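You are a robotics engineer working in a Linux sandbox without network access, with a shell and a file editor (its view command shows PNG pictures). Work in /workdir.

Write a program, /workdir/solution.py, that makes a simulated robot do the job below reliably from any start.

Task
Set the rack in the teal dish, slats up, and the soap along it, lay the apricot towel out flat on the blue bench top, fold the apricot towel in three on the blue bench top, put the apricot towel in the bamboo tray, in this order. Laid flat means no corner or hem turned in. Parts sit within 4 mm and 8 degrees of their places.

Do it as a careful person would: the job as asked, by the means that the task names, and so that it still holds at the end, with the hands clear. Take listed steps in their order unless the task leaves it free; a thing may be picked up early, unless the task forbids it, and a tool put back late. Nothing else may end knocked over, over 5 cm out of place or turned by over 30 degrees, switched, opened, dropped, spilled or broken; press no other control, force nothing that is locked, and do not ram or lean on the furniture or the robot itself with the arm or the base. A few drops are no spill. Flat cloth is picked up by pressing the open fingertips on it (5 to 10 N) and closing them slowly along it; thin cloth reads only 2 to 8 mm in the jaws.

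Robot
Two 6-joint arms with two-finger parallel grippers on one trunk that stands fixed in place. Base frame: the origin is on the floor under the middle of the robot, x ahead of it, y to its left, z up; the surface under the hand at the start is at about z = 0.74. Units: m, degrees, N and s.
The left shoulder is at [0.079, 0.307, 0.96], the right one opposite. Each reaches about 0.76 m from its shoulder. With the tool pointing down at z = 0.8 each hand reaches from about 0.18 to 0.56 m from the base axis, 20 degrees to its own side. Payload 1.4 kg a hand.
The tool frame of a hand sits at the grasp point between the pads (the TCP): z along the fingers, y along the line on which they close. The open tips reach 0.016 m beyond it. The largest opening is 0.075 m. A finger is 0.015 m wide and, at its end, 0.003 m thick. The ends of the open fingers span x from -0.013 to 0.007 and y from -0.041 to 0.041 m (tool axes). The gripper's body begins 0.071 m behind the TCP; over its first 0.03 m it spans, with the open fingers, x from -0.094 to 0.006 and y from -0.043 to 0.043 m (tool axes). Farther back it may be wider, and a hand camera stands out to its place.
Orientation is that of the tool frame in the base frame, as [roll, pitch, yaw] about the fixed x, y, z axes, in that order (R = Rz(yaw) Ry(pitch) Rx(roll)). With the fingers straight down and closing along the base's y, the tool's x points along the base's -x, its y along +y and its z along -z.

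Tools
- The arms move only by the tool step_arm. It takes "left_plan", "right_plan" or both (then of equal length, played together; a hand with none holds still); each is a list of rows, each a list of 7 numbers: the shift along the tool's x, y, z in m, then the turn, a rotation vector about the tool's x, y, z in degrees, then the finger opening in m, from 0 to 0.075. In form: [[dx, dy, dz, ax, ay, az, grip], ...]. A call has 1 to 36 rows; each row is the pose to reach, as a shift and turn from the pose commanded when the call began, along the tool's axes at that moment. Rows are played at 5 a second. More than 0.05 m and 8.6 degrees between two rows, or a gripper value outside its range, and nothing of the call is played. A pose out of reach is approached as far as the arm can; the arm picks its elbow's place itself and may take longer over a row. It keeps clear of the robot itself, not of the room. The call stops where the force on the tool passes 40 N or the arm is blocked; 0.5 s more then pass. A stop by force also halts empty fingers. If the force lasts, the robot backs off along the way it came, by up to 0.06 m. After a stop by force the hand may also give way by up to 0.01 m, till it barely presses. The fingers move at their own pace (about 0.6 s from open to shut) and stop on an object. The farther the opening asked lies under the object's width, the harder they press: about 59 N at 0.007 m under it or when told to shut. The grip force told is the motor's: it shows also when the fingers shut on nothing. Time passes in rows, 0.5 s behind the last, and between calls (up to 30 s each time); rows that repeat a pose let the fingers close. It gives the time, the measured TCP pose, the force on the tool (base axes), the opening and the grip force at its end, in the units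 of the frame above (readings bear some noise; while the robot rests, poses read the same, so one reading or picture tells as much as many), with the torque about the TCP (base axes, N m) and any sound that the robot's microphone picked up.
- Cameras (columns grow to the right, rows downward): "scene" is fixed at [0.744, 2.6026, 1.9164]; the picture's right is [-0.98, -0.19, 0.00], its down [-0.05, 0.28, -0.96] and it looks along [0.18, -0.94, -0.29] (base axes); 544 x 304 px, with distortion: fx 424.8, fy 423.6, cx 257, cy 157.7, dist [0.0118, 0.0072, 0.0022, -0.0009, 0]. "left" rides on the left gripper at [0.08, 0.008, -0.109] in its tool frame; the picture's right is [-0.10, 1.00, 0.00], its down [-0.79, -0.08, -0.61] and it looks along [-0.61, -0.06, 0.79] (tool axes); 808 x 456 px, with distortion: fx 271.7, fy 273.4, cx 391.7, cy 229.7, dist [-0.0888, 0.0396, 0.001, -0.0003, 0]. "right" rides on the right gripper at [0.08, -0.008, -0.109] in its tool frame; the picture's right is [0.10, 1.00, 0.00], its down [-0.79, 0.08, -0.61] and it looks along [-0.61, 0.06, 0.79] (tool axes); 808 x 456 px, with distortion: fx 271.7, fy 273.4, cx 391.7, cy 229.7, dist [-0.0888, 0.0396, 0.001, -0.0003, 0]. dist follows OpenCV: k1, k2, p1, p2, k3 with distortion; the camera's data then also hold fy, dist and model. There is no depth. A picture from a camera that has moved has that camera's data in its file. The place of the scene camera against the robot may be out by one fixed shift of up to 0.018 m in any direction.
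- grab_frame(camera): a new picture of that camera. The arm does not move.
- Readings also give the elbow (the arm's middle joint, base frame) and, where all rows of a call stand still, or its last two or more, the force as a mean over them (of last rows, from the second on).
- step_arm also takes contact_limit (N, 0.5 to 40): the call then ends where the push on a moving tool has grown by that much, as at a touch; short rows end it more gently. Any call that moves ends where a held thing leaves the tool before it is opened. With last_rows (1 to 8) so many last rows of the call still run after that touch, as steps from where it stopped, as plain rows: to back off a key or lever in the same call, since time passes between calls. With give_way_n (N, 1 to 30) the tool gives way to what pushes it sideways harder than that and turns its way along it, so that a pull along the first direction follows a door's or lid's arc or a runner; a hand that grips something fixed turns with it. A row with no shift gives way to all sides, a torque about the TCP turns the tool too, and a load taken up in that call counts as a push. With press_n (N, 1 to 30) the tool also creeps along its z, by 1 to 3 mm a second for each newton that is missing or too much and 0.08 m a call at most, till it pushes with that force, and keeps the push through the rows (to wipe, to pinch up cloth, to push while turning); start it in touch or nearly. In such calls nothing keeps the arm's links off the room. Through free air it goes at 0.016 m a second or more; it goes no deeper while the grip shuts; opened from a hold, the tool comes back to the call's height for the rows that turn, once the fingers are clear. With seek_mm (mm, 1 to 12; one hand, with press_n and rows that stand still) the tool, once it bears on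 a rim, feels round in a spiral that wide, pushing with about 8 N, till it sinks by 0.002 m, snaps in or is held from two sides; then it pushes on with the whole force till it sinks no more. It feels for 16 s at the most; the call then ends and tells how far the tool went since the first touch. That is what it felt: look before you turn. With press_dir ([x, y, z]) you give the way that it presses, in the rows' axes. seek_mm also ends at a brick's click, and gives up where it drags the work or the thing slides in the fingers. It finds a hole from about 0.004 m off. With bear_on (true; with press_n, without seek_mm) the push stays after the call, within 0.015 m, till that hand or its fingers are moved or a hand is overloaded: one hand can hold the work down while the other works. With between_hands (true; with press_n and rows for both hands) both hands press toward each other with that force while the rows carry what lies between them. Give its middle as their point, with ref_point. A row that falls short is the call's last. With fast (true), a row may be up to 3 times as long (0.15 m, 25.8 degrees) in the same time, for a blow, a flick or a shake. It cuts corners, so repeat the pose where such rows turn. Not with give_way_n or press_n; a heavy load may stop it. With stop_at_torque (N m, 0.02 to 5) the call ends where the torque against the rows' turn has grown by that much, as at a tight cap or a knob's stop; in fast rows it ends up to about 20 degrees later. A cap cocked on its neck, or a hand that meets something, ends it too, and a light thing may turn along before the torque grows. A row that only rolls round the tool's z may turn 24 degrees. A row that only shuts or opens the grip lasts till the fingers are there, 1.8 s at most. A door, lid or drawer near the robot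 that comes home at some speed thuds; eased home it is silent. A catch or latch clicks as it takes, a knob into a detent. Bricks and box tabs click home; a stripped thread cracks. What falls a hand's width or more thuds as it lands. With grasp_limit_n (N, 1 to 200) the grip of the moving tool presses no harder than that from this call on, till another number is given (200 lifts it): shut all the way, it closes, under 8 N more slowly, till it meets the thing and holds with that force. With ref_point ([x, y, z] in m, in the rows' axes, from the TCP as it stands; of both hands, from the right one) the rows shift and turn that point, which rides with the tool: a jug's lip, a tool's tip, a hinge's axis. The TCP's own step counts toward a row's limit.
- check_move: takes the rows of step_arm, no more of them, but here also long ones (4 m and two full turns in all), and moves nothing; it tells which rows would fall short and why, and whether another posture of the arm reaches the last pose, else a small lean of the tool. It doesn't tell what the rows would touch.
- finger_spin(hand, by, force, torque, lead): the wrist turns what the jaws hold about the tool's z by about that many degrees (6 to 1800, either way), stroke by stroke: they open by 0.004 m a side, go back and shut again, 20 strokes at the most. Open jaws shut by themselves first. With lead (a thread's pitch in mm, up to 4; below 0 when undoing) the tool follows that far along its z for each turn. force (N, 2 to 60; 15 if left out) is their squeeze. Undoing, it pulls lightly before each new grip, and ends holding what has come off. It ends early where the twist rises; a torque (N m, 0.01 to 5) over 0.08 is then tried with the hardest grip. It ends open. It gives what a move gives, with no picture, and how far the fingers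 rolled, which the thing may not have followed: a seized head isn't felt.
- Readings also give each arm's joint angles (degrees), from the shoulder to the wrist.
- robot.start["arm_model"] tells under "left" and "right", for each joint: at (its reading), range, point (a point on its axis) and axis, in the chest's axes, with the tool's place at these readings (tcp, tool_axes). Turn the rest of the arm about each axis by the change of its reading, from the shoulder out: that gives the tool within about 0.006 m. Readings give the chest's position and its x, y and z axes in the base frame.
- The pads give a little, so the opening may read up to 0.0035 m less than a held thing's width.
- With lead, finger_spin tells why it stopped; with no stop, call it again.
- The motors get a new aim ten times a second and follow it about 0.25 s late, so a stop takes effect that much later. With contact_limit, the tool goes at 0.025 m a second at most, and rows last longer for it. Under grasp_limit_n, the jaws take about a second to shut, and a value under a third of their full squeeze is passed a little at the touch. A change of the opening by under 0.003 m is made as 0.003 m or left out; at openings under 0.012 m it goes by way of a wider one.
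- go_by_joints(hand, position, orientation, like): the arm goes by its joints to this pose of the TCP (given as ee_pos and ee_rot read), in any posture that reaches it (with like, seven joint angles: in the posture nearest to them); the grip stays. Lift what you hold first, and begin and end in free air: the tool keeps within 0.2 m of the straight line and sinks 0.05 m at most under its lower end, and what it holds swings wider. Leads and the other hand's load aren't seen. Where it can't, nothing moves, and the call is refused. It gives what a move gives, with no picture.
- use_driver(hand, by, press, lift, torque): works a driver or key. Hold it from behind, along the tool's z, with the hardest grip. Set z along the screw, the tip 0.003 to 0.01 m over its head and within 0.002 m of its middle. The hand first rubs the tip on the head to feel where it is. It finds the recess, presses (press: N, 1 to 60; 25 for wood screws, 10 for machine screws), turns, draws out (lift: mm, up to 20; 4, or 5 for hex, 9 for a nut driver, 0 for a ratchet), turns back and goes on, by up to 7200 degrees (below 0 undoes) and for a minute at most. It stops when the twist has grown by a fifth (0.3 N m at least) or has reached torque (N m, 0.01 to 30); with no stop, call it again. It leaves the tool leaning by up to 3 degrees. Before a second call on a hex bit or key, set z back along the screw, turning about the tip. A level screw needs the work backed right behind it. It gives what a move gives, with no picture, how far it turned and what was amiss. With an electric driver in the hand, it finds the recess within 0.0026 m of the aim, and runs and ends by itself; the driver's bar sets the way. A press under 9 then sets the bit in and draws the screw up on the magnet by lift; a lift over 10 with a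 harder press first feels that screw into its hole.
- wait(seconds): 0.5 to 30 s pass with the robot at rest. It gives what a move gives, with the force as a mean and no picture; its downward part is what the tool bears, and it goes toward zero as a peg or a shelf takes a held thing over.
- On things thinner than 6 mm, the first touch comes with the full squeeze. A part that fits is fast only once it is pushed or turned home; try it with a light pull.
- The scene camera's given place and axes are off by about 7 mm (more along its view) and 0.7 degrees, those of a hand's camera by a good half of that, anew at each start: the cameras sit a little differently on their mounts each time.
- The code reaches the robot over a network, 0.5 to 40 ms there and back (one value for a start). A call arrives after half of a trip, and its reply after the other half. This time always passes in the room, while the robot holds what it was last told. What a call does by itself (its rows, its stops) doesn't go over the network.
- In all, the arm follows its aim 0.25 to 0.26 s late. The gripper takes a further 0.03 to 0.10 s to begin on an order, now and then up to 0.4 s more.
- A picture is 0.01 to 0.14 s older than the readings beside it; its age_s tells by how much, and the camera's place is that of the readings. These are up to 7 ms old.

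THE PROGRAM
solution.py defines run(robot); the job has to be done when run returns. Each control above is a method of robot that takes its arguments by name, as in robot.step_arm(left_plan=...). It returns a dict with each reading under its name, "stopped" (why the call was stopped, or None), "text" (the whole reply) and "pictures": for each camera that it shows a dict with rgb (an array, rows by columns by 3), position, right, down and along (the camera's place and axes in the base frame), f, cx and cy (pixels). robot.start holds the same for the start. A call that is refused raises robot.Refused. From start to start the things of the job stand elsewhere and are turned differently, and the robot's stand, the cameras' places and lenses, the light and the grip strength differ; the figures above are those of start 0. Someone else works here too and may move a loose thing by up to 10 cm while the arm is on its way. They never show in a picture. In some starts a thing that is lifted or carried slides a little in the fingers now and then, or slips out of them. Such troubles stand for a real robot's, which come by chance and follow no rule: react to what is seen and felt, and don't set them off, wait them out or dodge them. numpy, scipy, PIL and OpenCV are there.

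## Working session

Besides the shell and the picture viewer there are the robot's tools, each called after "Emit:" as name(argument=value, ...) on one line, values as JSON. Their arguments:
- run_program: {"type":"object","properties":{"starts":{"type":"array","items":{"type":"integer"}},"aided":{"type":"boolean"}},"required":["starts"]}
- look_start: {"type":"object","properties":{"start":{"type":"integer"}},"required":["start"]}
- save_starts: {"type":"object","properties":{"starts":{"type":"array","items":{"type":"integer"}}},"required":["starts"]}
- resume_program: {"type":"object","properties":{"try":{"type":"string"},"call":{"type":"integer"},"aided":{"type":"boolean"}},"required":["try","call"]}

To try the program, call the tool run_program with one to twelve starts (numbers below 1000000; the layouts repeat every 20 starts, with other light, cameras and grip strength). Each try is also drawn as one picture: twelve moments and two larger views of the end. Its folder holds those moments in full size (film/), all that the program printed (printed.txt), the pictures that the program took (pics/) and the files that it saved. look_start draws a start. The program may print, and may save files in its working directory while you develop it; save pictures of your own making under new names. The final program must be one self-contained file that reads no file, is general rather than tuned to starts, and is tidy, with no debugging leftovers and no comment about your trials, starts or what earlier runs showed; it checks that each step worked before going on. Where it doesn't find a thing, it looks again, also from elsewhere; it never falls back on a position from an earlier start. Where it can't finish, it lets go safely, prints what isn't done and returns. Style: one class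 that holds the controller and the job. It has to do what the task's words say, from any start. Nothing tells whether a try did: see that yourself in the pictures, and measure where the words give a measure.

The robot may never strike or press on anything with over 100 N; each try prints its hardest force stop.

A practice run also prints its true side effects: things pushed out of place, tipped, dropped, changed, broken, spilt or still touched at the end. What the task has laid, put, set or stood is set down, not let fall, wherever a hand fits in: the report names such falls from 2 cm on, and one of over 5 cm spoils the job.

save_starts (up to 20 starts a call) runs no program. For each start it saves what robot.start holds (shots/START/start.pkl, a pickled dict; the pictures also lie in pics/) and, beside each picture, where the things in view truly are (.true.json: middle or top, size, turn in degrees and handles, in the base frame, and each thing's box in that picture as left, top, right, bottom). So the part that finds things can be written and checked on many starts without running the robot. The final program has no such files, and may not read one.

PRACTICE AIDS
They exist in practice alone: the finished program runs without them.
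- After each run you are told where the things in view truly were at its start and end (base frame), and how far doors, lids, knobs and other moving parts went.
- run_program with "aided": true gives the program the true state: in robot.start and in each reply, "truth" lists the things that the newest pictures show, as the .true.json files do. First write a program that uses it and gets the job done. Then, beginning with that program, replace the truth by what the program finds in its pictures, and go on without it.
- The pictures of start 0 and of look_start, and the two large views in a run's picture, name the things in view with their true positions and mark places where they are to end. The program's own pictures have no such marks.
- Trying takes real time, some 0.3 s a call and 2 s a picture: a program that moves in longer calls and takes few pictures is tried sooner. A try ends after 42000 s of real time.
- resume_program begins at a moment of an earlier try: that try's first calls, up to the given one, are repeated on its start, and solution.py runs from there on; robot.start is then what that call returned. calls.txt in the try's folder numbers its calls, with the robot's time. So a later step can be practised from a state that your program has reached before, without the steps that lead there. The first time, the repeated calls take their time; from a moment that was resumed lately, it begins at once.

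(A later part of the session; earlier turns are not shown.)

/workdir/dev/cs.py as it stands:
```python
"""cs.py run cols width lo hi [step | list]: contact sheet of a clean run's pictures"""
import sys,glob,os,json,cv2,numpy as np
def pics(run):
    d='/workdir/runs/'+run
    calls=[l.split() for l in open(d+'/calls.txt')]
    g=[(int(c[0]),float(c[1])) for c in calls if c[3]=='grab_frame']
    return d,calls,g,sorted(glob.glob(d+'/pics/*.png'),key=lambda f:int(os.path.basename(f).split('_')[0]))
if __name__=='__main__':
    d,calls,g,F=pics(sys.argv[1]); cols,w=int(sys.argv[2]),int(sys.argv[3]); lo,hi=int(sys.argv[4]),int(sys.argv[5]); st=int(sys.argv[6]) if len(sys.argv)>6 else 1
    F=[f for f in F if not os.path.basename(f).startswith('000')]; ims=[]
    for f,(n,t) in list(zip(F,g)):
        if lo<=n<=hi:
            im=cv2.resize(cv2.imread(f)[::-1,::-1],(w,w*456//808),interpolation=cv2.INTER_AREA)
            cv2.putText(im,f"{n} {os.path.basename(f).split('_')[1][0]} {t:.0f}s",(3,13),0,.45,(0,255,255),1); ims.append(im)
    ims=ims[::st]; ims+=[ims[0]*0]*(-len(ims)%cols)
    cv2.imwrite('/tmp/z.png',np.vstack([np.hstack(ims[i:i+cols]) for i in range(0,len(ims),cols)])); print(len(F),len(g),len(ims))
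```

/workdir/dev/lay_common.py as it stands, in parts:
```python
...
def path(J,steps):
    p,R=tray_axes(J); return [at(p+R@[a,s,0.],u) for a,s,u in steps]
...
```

```bash
cd /workdir; sed -n 1150,1345p solution.py
```

```text
    @staticmethod
    def attitude(hand, place, axes):
        """The tilt, roll and lean of a TCP pose, as air_pose takes them."""
        local = rot(2, -heading(place + axes @ TIP - SHOULDER[hand])) @ axes @ DOWN
        pitch, lean, roll = Rotation.from_matrix(local).as_euler("YXZ", degrees=True)
        return np.array([-pitch, roll, lean])

    def sweep(self, paths, attitudes, speed=0.15):
        """Lead one or both hands' fingertips along equally many points each, starting and ending gently."""
        lines = {hand: np.array([self.tip(hand), *path]) for hand, path in paths.items()}
        legs = np.max([np.linalg.norm(np.diff(line, axis=0), axis=1) for line in lines.values()], 0)
        marks = np.r_[0, np.cumsum(legs + 1e-6)]
        changes = {hand: (self.attitude(hand, *self.pose(hand)), np.array(attitudes[hand], float)) for hand in paths}
        count = int(max(marks[-1] / speed * 5, *(np.abs(b - a).max() / 7 for a, b in changes.values()))) + 5
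        pace = np.minimum(1.0, np.minimum(np.arange(count) + 0.5, np.arange(count)[::-1] + 0.5) / 5)
        along = np.cumsum(pace) / pace.sum() * marks[-1]
        rows = {}
        for hand, line in lines.items():
            tips = np.stack([np.interp(along, marks, line[:, k]) for k in range(3)], 1)
            start, end = changes[hand]
            rows[hand] = [(*self.air_pose(hand, tip, *(start + (end - start) * part)), self.grip[hand])
                          for tip, part in zip(tips, np.minimum(1.0, along / min(marks[-1], 0.4)))]
        return self.play_rows(rows, yielding=all(self.hold.values()))

    def press(self, hand, openings, force, slide):
        """Press the fingertips down while they go through these openings and slide by a shift along the bench."""
        axes = self.pose(hand)[1]
        plan = [[float(v) for v in (*(axes.T @ slide * (i + 1) / len(openings)), 0, 0, 0, opening)] for i, opening in enumerate(openings)]
        if self.step(**{hand + "_plan": plan}, press_n=force, press_dir=[float(v) for v in -axes[2]], grasp_limit_n=200):
            self.set_grip([hand], openings[-1])
        self.grip[hand], self.lead[hand] = float(openings[-1]), np.zeros(6)

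    def pinch(self, hand, place, axes, opening=0.05, force=7, pile=0.006, slide=0.0):
        """Pinch up cloth that lies up to pile high under a TCP pose, from just above; tells whether it is in the jaws."""
        self.move(hand, place + [0, 0, pile + 0.004], axes, opening, pace=0.015)
        back = axes[:, 2] * [-1, -1, 0]  # a leaning hand gives the other way as it presses
        for attempt in range(3):
            before = self.tip(hand)[2]
            self.press(hand, [opening] * 8, force, back * (0.0 if attempt else 0.01))
            if self.tip(hand)[2] < max(TOP + min(pile, 0.016) + 0.004, before - 0.003 if attempt else 0.0):
                break
        if self.tip(hand)[2] > TOP + pile + 0.006:
            return False
        self.press(hand, [*np.arange(opening - 0.006, 0.0115, -0.006), 0.0], force, 0.02 * back + slide)
        self.move(hand, self.pose(hand)[0] + [0, 0, 0.035], pace=0.015)
        return self.has_cloth(hand)

    def has_cloth(self, hand):
        return 0.0009 < self.width(hand) < 0.026 and self.grip[hand] == 0.0

    def let_go(self, hands, opening=OPEN):
        """Open hands and draw them up and back out of the cloth; sideways too, where it hung over a hand."""
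        self.set_grip(hands, opening, 3)
        paths, attitudes = {}, {}
        for hand in hands:
            place, axes = self.pose(hand)
            aside = np.zeros(3) if self.hold[hand] in ("flat", None) else axes[:, 0] * [0, 0.06, 0]
            clear = self.tip(hand) + aside - 0.025 * axes[:, 2] + [0, 0, 0.025]
            paths[hand], attitudes[hand] = [clear, clear + [-0.03, 0.015 * SIDE[hand], 0.05]], self.attitude(hand, place, axes)
            self.hold[hand] = None
        self.sweep(paths, attitudes, 0.13)

    def take_from_basket(self):
        """Pinch the towel up out of its basket, off its middle so that one corner will hang lowest."""
        hand = "right"
        if "basket" not in self.found:
            self.find("basket", hand)
        self.park([OTHER[hand]])
        for attempt in range(8):
            place, axes = self.thing("basket")
            ways = sorted((axes @ [i, j, 0] for i in (-1, 1) for j in (-1, 1)),
                          key=lambda way: way[0] - 2 * way[1])
            way = ways[attempt // 2]
            pose = self.pinch_pose(hand, place + 0.035 * way, heading(way) + 90)
            if pose is None:
                continue
            self.rise([hand], 0.1)
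            self.follow({hand: [(pose[0] + [0, 0, up], pose[1], 0.052) for up in (0.11, 0.07)]}, hold=1)
            self.look(hand)
            if np.linalg.norm(self.thing("basket")[0] - place) > 0.012:
                continue
            if self.pinch(hand, *pose, 0.052, pile=0.024):
                self.hold[hand] = "anywhere"
                self.on_bench.discard("basket")
                self.sweep({hand: [at(self.tip(hand), 0.08), at(place, 0.2), at(place, 0.47), at(HANG[hand], HANG_HEIGHT)]},
                           {hand: (0, SIDEWAYS[hand], 0)}, 0.16)
                return
            self.set_grip([hand], OPEN)

    def lowest_end(self, view, hung, near):
        """How the lowest end of a towel that hangs from a point shows, taken to lie as far off as the point near.

        Gives the ray to its tip, and the width and middle of its lowest few centimetres.
        """
        mask = cv2.morphologyEx(view.mask["towel"].astype(np.uint8), cv2.MORPH_OPEN, np.ones((2, 2), np.uint8))
        contours = [c[:, 0] for c in cv2.findContours(mask, cv2.RETR_EXTERNAL, cv2.CHAIN_APPROX_NONE)[0]
                    if cv2.contourArea(c) > 150]
        if not contours:
            return None
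        ways = (self.rays(view, np.vstack(contours)) * view.scale + view.shift) @ view.axes.T
        ahead = unit((near - view.place) * [1, 1, 0])
        points = view.place + ways * ((near - view.place) @ ahead / np.maximum(ways @ ahead, 1e-3))[:, None]
        points = points[(np.linalg.norm((points - hung)[:, :2], axis=1) < 0.16) & (np.abs(hung[2] - points[:, 2] - 0.36) < 0.2)]
        if len(points) < 30:
            return None
        tip = points[points[:, 2] < points[:, 2].min() + 0.002].mean(0)
        sideways = np.cross([0, 0, 1], ahead)
        across = (points - tip)[points[:, 2] < tip[2] + 0.04] @ sideways
        across = across[np.abs(across) < 0.07]
        return SimpleNamespace(ray=(view.place, tip), width=np.ptp(across), yaw=heading(tip - view.place),
                               aside=sideways * np.clip((across.min() + across.max()) / 2, -0.02, 0.02))

    @staticmethod
    def crossing(rays):
        """The point nearest to some rays, each through two points, and how far it is from each."""
        across = [np.eye(3) - np.outer(unit(b - a), unit(b - a)) for a, b in rays]
        point = np.linalg.solve(sum(across), sum(m @ a for m, (a, _) in zip(across, rays)))
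        return point, np.array([np.linalg.norm(m @ (point - a)) for m, (a, _) in zip(across, rays)])

    def sight_corner(self, hand):
        """Look at the hanging towel's lowest corner from all sides that the hand reaches: (corner, sightings)."""
        holder = OTHER[hand]
        hung = self.tip(holder)
        radial, corner, sights = heading(hung - SHOULDER[hand]), at(hung, 0.17), []
        self.rise([hand], 0.15)
        for swing in (35, 13, -10, -32, -55):
            yaw = radial + swing * SIDE[hand]
            back, tilt = (0.14, 62) if sights else (0.17, 52)
            middle = at((corner + hung) / 2, np.clip(corner[2] - TOP, 0.09, 0.3) + 0.06)
            if self.move(hand, middle - back * rot(2, yaw)[:, 0], facing(yaw, tilt), OPEN, hold=1):
                break
            sight = self.lowest_end(self.look(hand), hung, corner)
            while not sights and self.has_cloth(holder):
                drop = min(0.1 if sight is None else sight.ray[1][2] - TOP - 0.18, hung[2] - TOP - 0.42)
                if drop < 0.07:
                    break
                self.sweep({holder: [hung - [0, 0, drop]]}, {holder: self.attitude(holder, *self.pose(holder))}, 0.1)
                hung = self.tip(holder)
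                sight = self.lowest_end(self.look(hand), hung, corner)
            if not self.has_cloth(holder):
                return None, []
            if sight:
                sights.append(sight)
                corner = self.crossing([s.ray for s in sights[-3:]])[0] if len(sights) > 1 else sight.ray[1]
                if np.linalg.norm((corner - hung)[:2]) > 0.15:
                    corner = sight.ray[1]
        if len(sights) < 3:
            return None, []
        while True:
            corner, misses = self.crossing([s.ray for s in sights])
            if misses.max() < 0.01 or len(sights) == 3:
                return corner, sorted(sights, key=lambda sight: sight.width)
            del sights[misses.argmax()]

    def take_lowest(self, hand):
        """Take the lowest corner of the towel that hangs from the other hand, as nearly edge on as can be."""
        corner, sights = self.sight_corner(hand)
        for attempt, sight in enumerate(sights[:3]):
            yaw, hung = sight.yaw, self.tip(OTHER[hand])
            ahead = rot(2, yaw)[:, 0]
            axes = next((a for a in (facing(yaw, tilt) for tilt in (85, 78, 72, 66, 58))
                         if all(self.can_be(hand, corner + [0, 0, 0.015] - back * ahead, a) for back in (0.0, 0.045, 0.09))), None)
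            if axes is None or corner[2] < TOP + 0.075:
                continue
            now = self.pose(hand)[0]
            ring = [corner + [0, 0, 0.06] - 0.14 * rot(2, a)[:, 0] for a in np.linspace(heading(corner - now), yaw, 4)[1:]]
            self.follow({hand: [(p, facing(heading(corner - p), 66), OPEN) for p in ring]
                        + [(corner + [0, 0, 0.015] - 0.09 * ahead, axes, OPEN)]}, hold=2)
            fresh = self.lowest_end(self.look(hand), hung, corner)
            if fresh is None or np.linalg.norm(fresh.ray[1] - corner) > 0.08 or fresh.ray[1][2] < TOP + 0.07:
                continue
            goal = fresh.ray[1] + fresh.aside + [0, 0, 0.015] + 0.004 * ahead
            self.follow({hand: [(goal - 0.06 * ahead, axes, None), (goal, axes, None)]}, pace=0.02, hold=1)
            self.set_grip([hand], 0.0, 4, grasp_limit_n=200)
            if self.has_cloth(hand) and self.width(hand) < (0.008 if attempt else 0.0055):
                self.hold[hand] = "hanging"
                return True
            self.set_grip([hand], OPEN, 2)
            self.move(hand, goal - 0.1 * ahead, axes, pace=0.025)
        return False

    # ------------------------------------------------------------------ seeing the towel on the bench

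    def views_of(self, points, back=0.08, height=0.17, tilt=32.0, sideways=False):
        """For each hand a picture of the bench around a point, from behind it or from the hand's side."""
        self.rise(list(points), min(height, 0.1))
        ways = {}
        for hand, point in points.items():
            out = (point - SHOULDER[hand]) * [1, 1, 0]
            tip = at(SHOULDER[hand] + unit(out) * min(np.linalg.norm(out) - back, 0.755), height)
            ways[hand] = [(*self.air_pose(hand, tip, tilt, SIDEWAYS[hand] * sideways), OPEN)]
        self.follow(ways, hold=1)
        return [self.look(hand) for hand in points]

    def chart(self, views, height=0.003):
```

```bash
cd /workdir/dev; export PYTHONPATH=$PYTHONPATH:.:/tmp; python3 tl.py '065_start715' 2>&1 | tail; cp /tmp/z0.png /tmp/zb0.png; python3 /tmp/v2.py '065_start7[01][1-46-9]'; cp /tmp/z.png /tmp/zt_a.png; python3 /tmp/v2.py '065_start715'; cp /tmp/z.png /tmp/zt_b.png; python3 - <<'E'
import cv2,numpy as np
a=cv2.imread('/tmp/zt_a.png'); b=cv2.imread('/tmp/zt_b.png'); cv2.imwrite('/tmp/zt.png',np.vstack([a,b])); print(a.shape,b.shape)
a=cv2.imread('/tmp/za0.png'); b=cv2.imread('/tmp/zb0.png'); cv2.imwrite('/tmp/zl.png',np.vstack([a,b]))
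E
```

```text
065_start715
   307 461s span 0.401 depth 0.162 fill 0.75 folded False
   354 554s share 0.983 span 0.438 depth 0.268 diag 0.507 curl 0.002 flat True
   375 582s TRAY span 0.376 depth 0.153 fill 0.87 folded False out 0.486
   396 624s span 0.278 depth 0.164 fill 0.97 folded True
(760, 1800, 3) (380, 1800, 3)
```

View /tmp/zt.png

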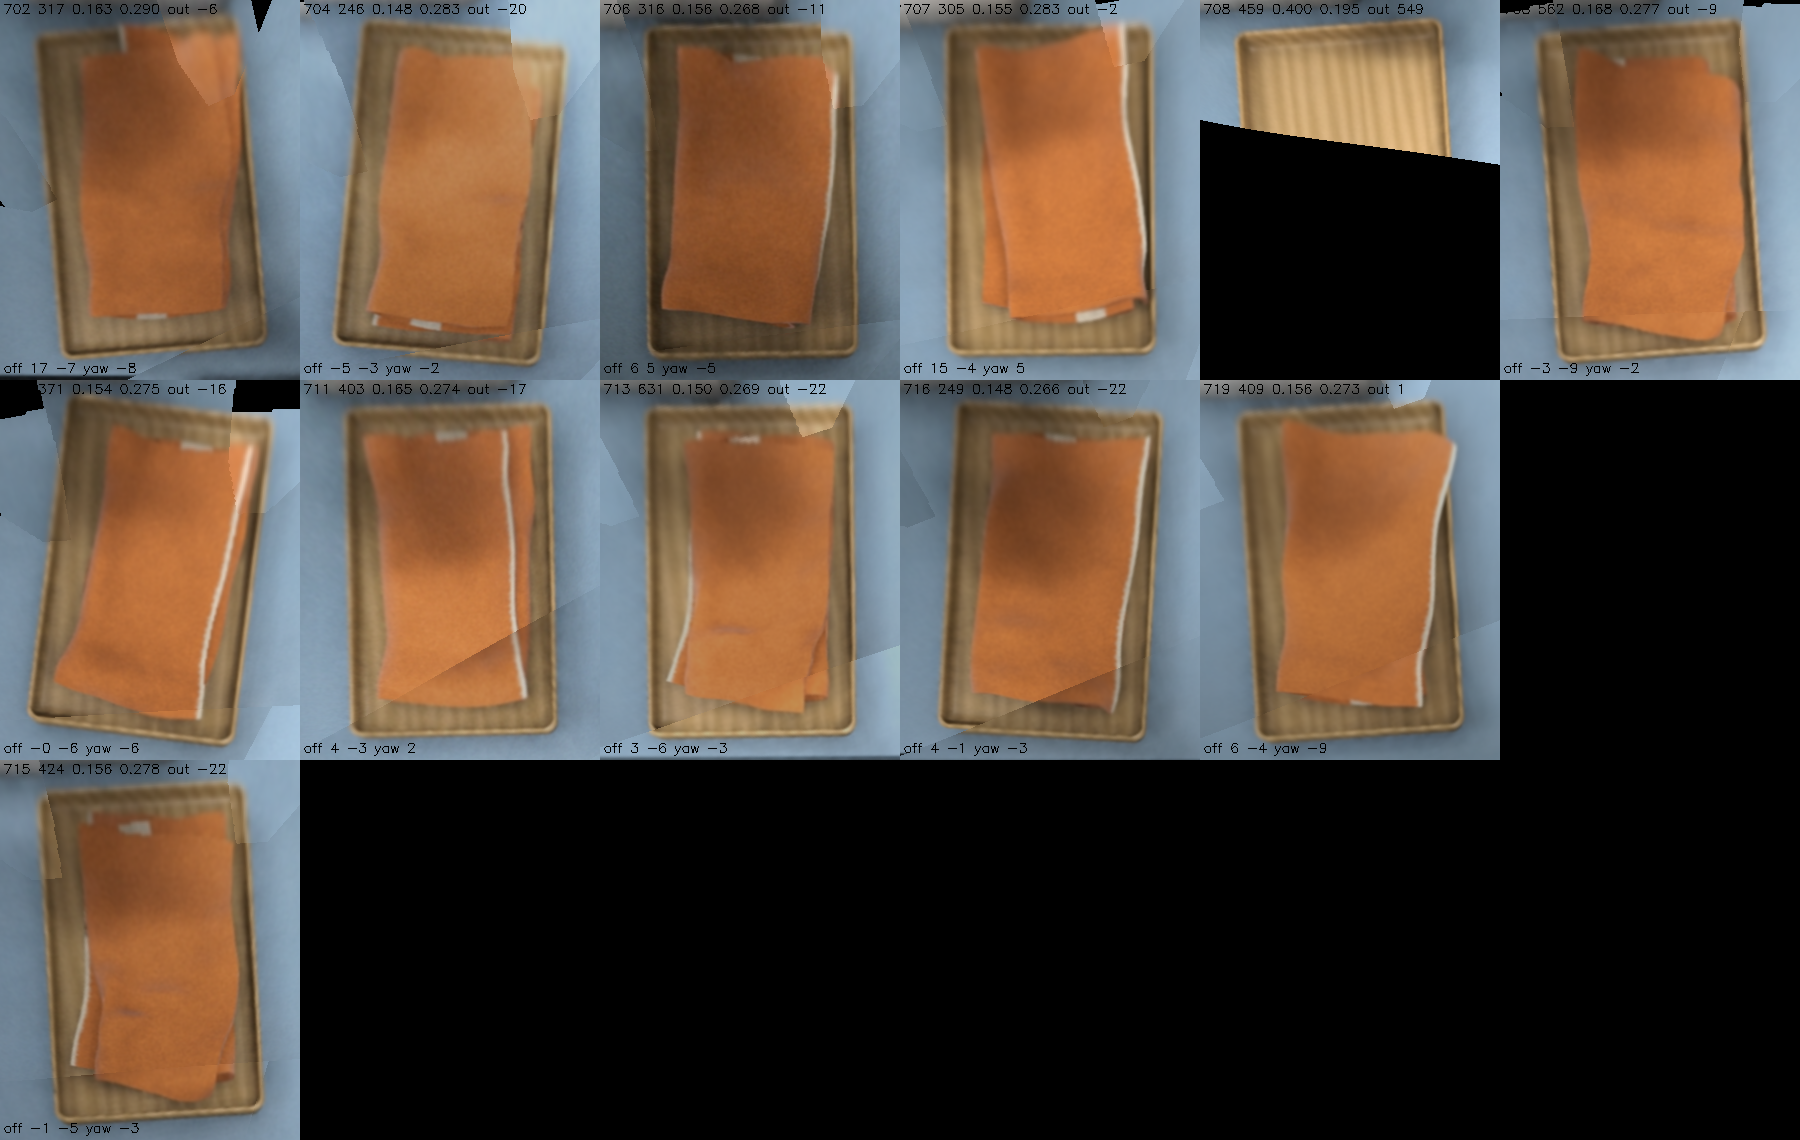

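View /tmp/zl.png

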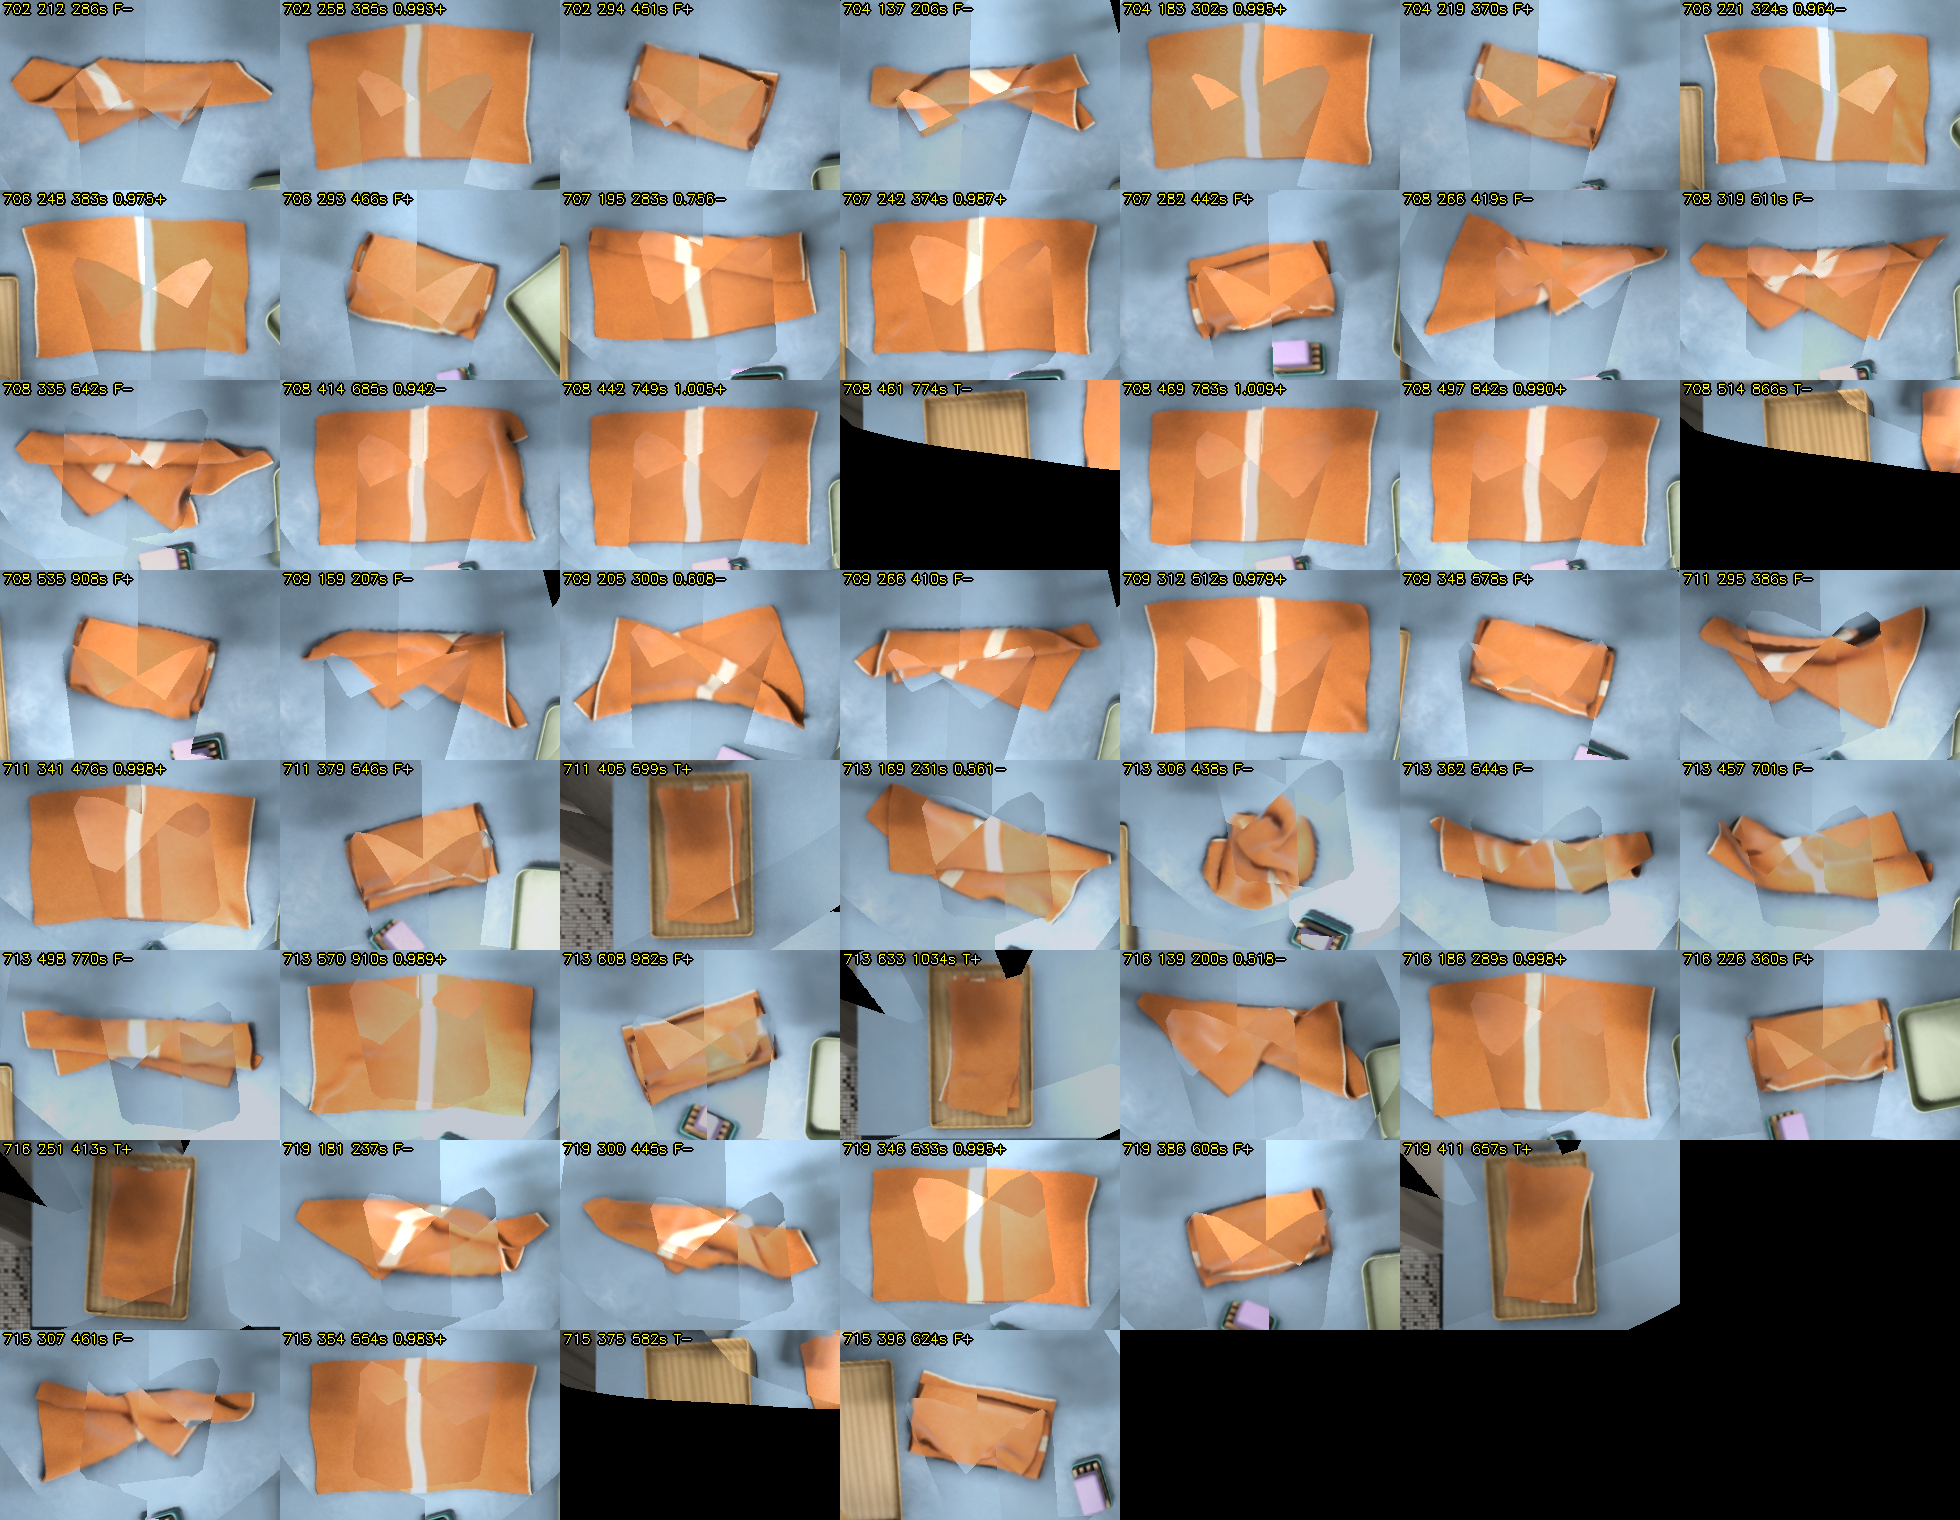

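```bash
cd /workdir/dev; export PYTHONPATH=$PYTHONPATH:.:/tmp; cat > /tmp/q1.py <<'E'
from relook import *
from cs import pics
import os
run='065_start705'
d,calls,g,F=pics(run); ims=[]
for (n,t),f in zip(g,F[3:]):
    if 100<=n<=260:
        im=cv2.resize(cv2.imread(f),(404,228)); cv2.putText(im,f'{n} {t:.0f}s {os.path.basename(f)}',(3,13),0,.45,(0,255,255),1); ims.append(im)
print(len(ims)); ims=ims[:35]
ims+=[ims[0]*0]*(-len(ims)%5); cv2.imwrite('/tmp/z.png',np.vstack([np.hstack(ims[i:i+5]) for i in range(0,len(ims),5)]))
fs=sorted(glob.glob(d+'/film/*.png'))[1:7]
a=[cv2.imread(f) for f in fs]; print(a[0].shape)
h,w=a[0].shape[:2]
a=[cv2.resize(x[int(h*.35):int(h*.95),int(w*.55):int(w*.9)],None,fx=3.2*544/w,fy=3.2*544/w,interpolation=cv2.INTER_CUBIC) for x in a]
cv2.imwrite('/tmp/zf.png',np.vstack([np.hstack(a[:3]),np.hstack(a[3:])]))
E
python3 /tmp/q1.py; sed -n 1735,1800p ../solution.py
```

```text
51
(400, 640, 3)

    def lies_flat(self, towel, share=0.96):
        """Whether that share of the towel shows, with no corner or hem turned in, on the bare bench top; the later, the less strictly."""
        clear = all(self.distance(name, np.array(list(towel.corners.values()))).min() > -0.003 for name in STANDING)
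        slack = 0.01 * (self.reading["time_s"] / PATIENCE) ** 3
        return (clear and towel.area > (share - 3 * slack) * np.prod(TOWEL) and towel.diagonal > np.hypot(*TOWEL) - 0.028 - slack
                and towel.span > TOWEL[0] - 0.03 - slack and towel.depth > TOWEL[1] - 0.005 - slack and self.curl(towel) < 0.007 + slack / 2)

    def spread_out(self):
        """Lay the towel out flat anew, from wherever it is; gives its measures."""
        misses, relaid, share, touched = 0, 0, 0.967, False
        while self.reading["time_s"] < PATIENCE:
            for hand in HANDS:
                if self.hold[hand] and not self.has_cloth(hand):
                    self.let_go([hand])
            holders = [hand for hand in HANDS if self.hold[hand]]
            if len(holders) == 2:
                self.lay_down()
            elif holders and misses < 4:
                misses = 0 if self.find_second_corner(holders[0], misses) else misses + 1
            elif holders:
                self.set_down(holders[0])
            elif "basket" in self.on_bench:
                self.take_from_basket()
                self.on_bench.discard("basket")
            else:
                towel = self.find_towel()
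                if touched and self.lies_flat(towel, share):
                    return towel
                if self.lies_flat(towel, 0.925):
                    share = max(0.93, share - 0.007)  # the cameras' scale is not known better than this
                self.take_hold(towel, relaid)
                misses, relaid = 0, (relaid + 1) * all(self.hold.values())
            touched = True
        raise RuntimeError("the towel would not lie flat")

    # ------------------------------------------------------------------ folding

    def end_corners(self, towel, hand, pull=0.0):
        """The near and the far corner of the flat towel's end on a hand's side, once the near one is pulled toward the robot."""
        swing = rot(2, SIDE[hand] * np.degrees(pull / 0.65))
        near, far = (towel.corners[i, SIDE[hand]] for i in (-1, 1))
        return [(near - pull * towel.ahead + swing @ (place - near), heading(swing @ (-i * towel.ahead - SIDE[hand] * towel.across)), 0.1)
                for place, i in ((near, -1), (far, 1))]

    def pull_for(self, towel, hand):
        """How far an end has to be pulled by the other hand till the hand on its side reaches its far corner; None if it can't."""
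        hem = heading(towel.ahead)
        for pull in np.arange(0.0, 0.115, 0.01):
            near, far = self.end_corners(towel, hand, pull)
            if not self.corner_pose(OTHER[hand], near, hem):
                return None
            if self.corner_pose(hand, far, hem):
                return pull
        return None

    def pull_corner(self, hand, point):
        """Draw a held corner to a point, as low as can be with the wrist out of the other arm's way."""
        poses = ((at(point, height), facing(yaw * SIDE[hand], tilt))
                 for height in (0.02, 0.035, 0.05, 0.065, 0.08) for tilt in (48, 42) for yaw in (-40, -30, -50, -70))
        tip, axes = next((pose for pose in poses if self.can_be(hand, pose[0] - pose[1] @ TIP, pose[1])), (point, self.pose(hand)[1]))
        self.rise([hand], tip[2] - TOP)
        self.move(hand, tip - axes @ TIP, axes, pace=0.012, hold=1)

    def take_end(self, towel):
        """Pinch up both corners of one end of the flat towel; gives the hand that has the far one, or None."""
```

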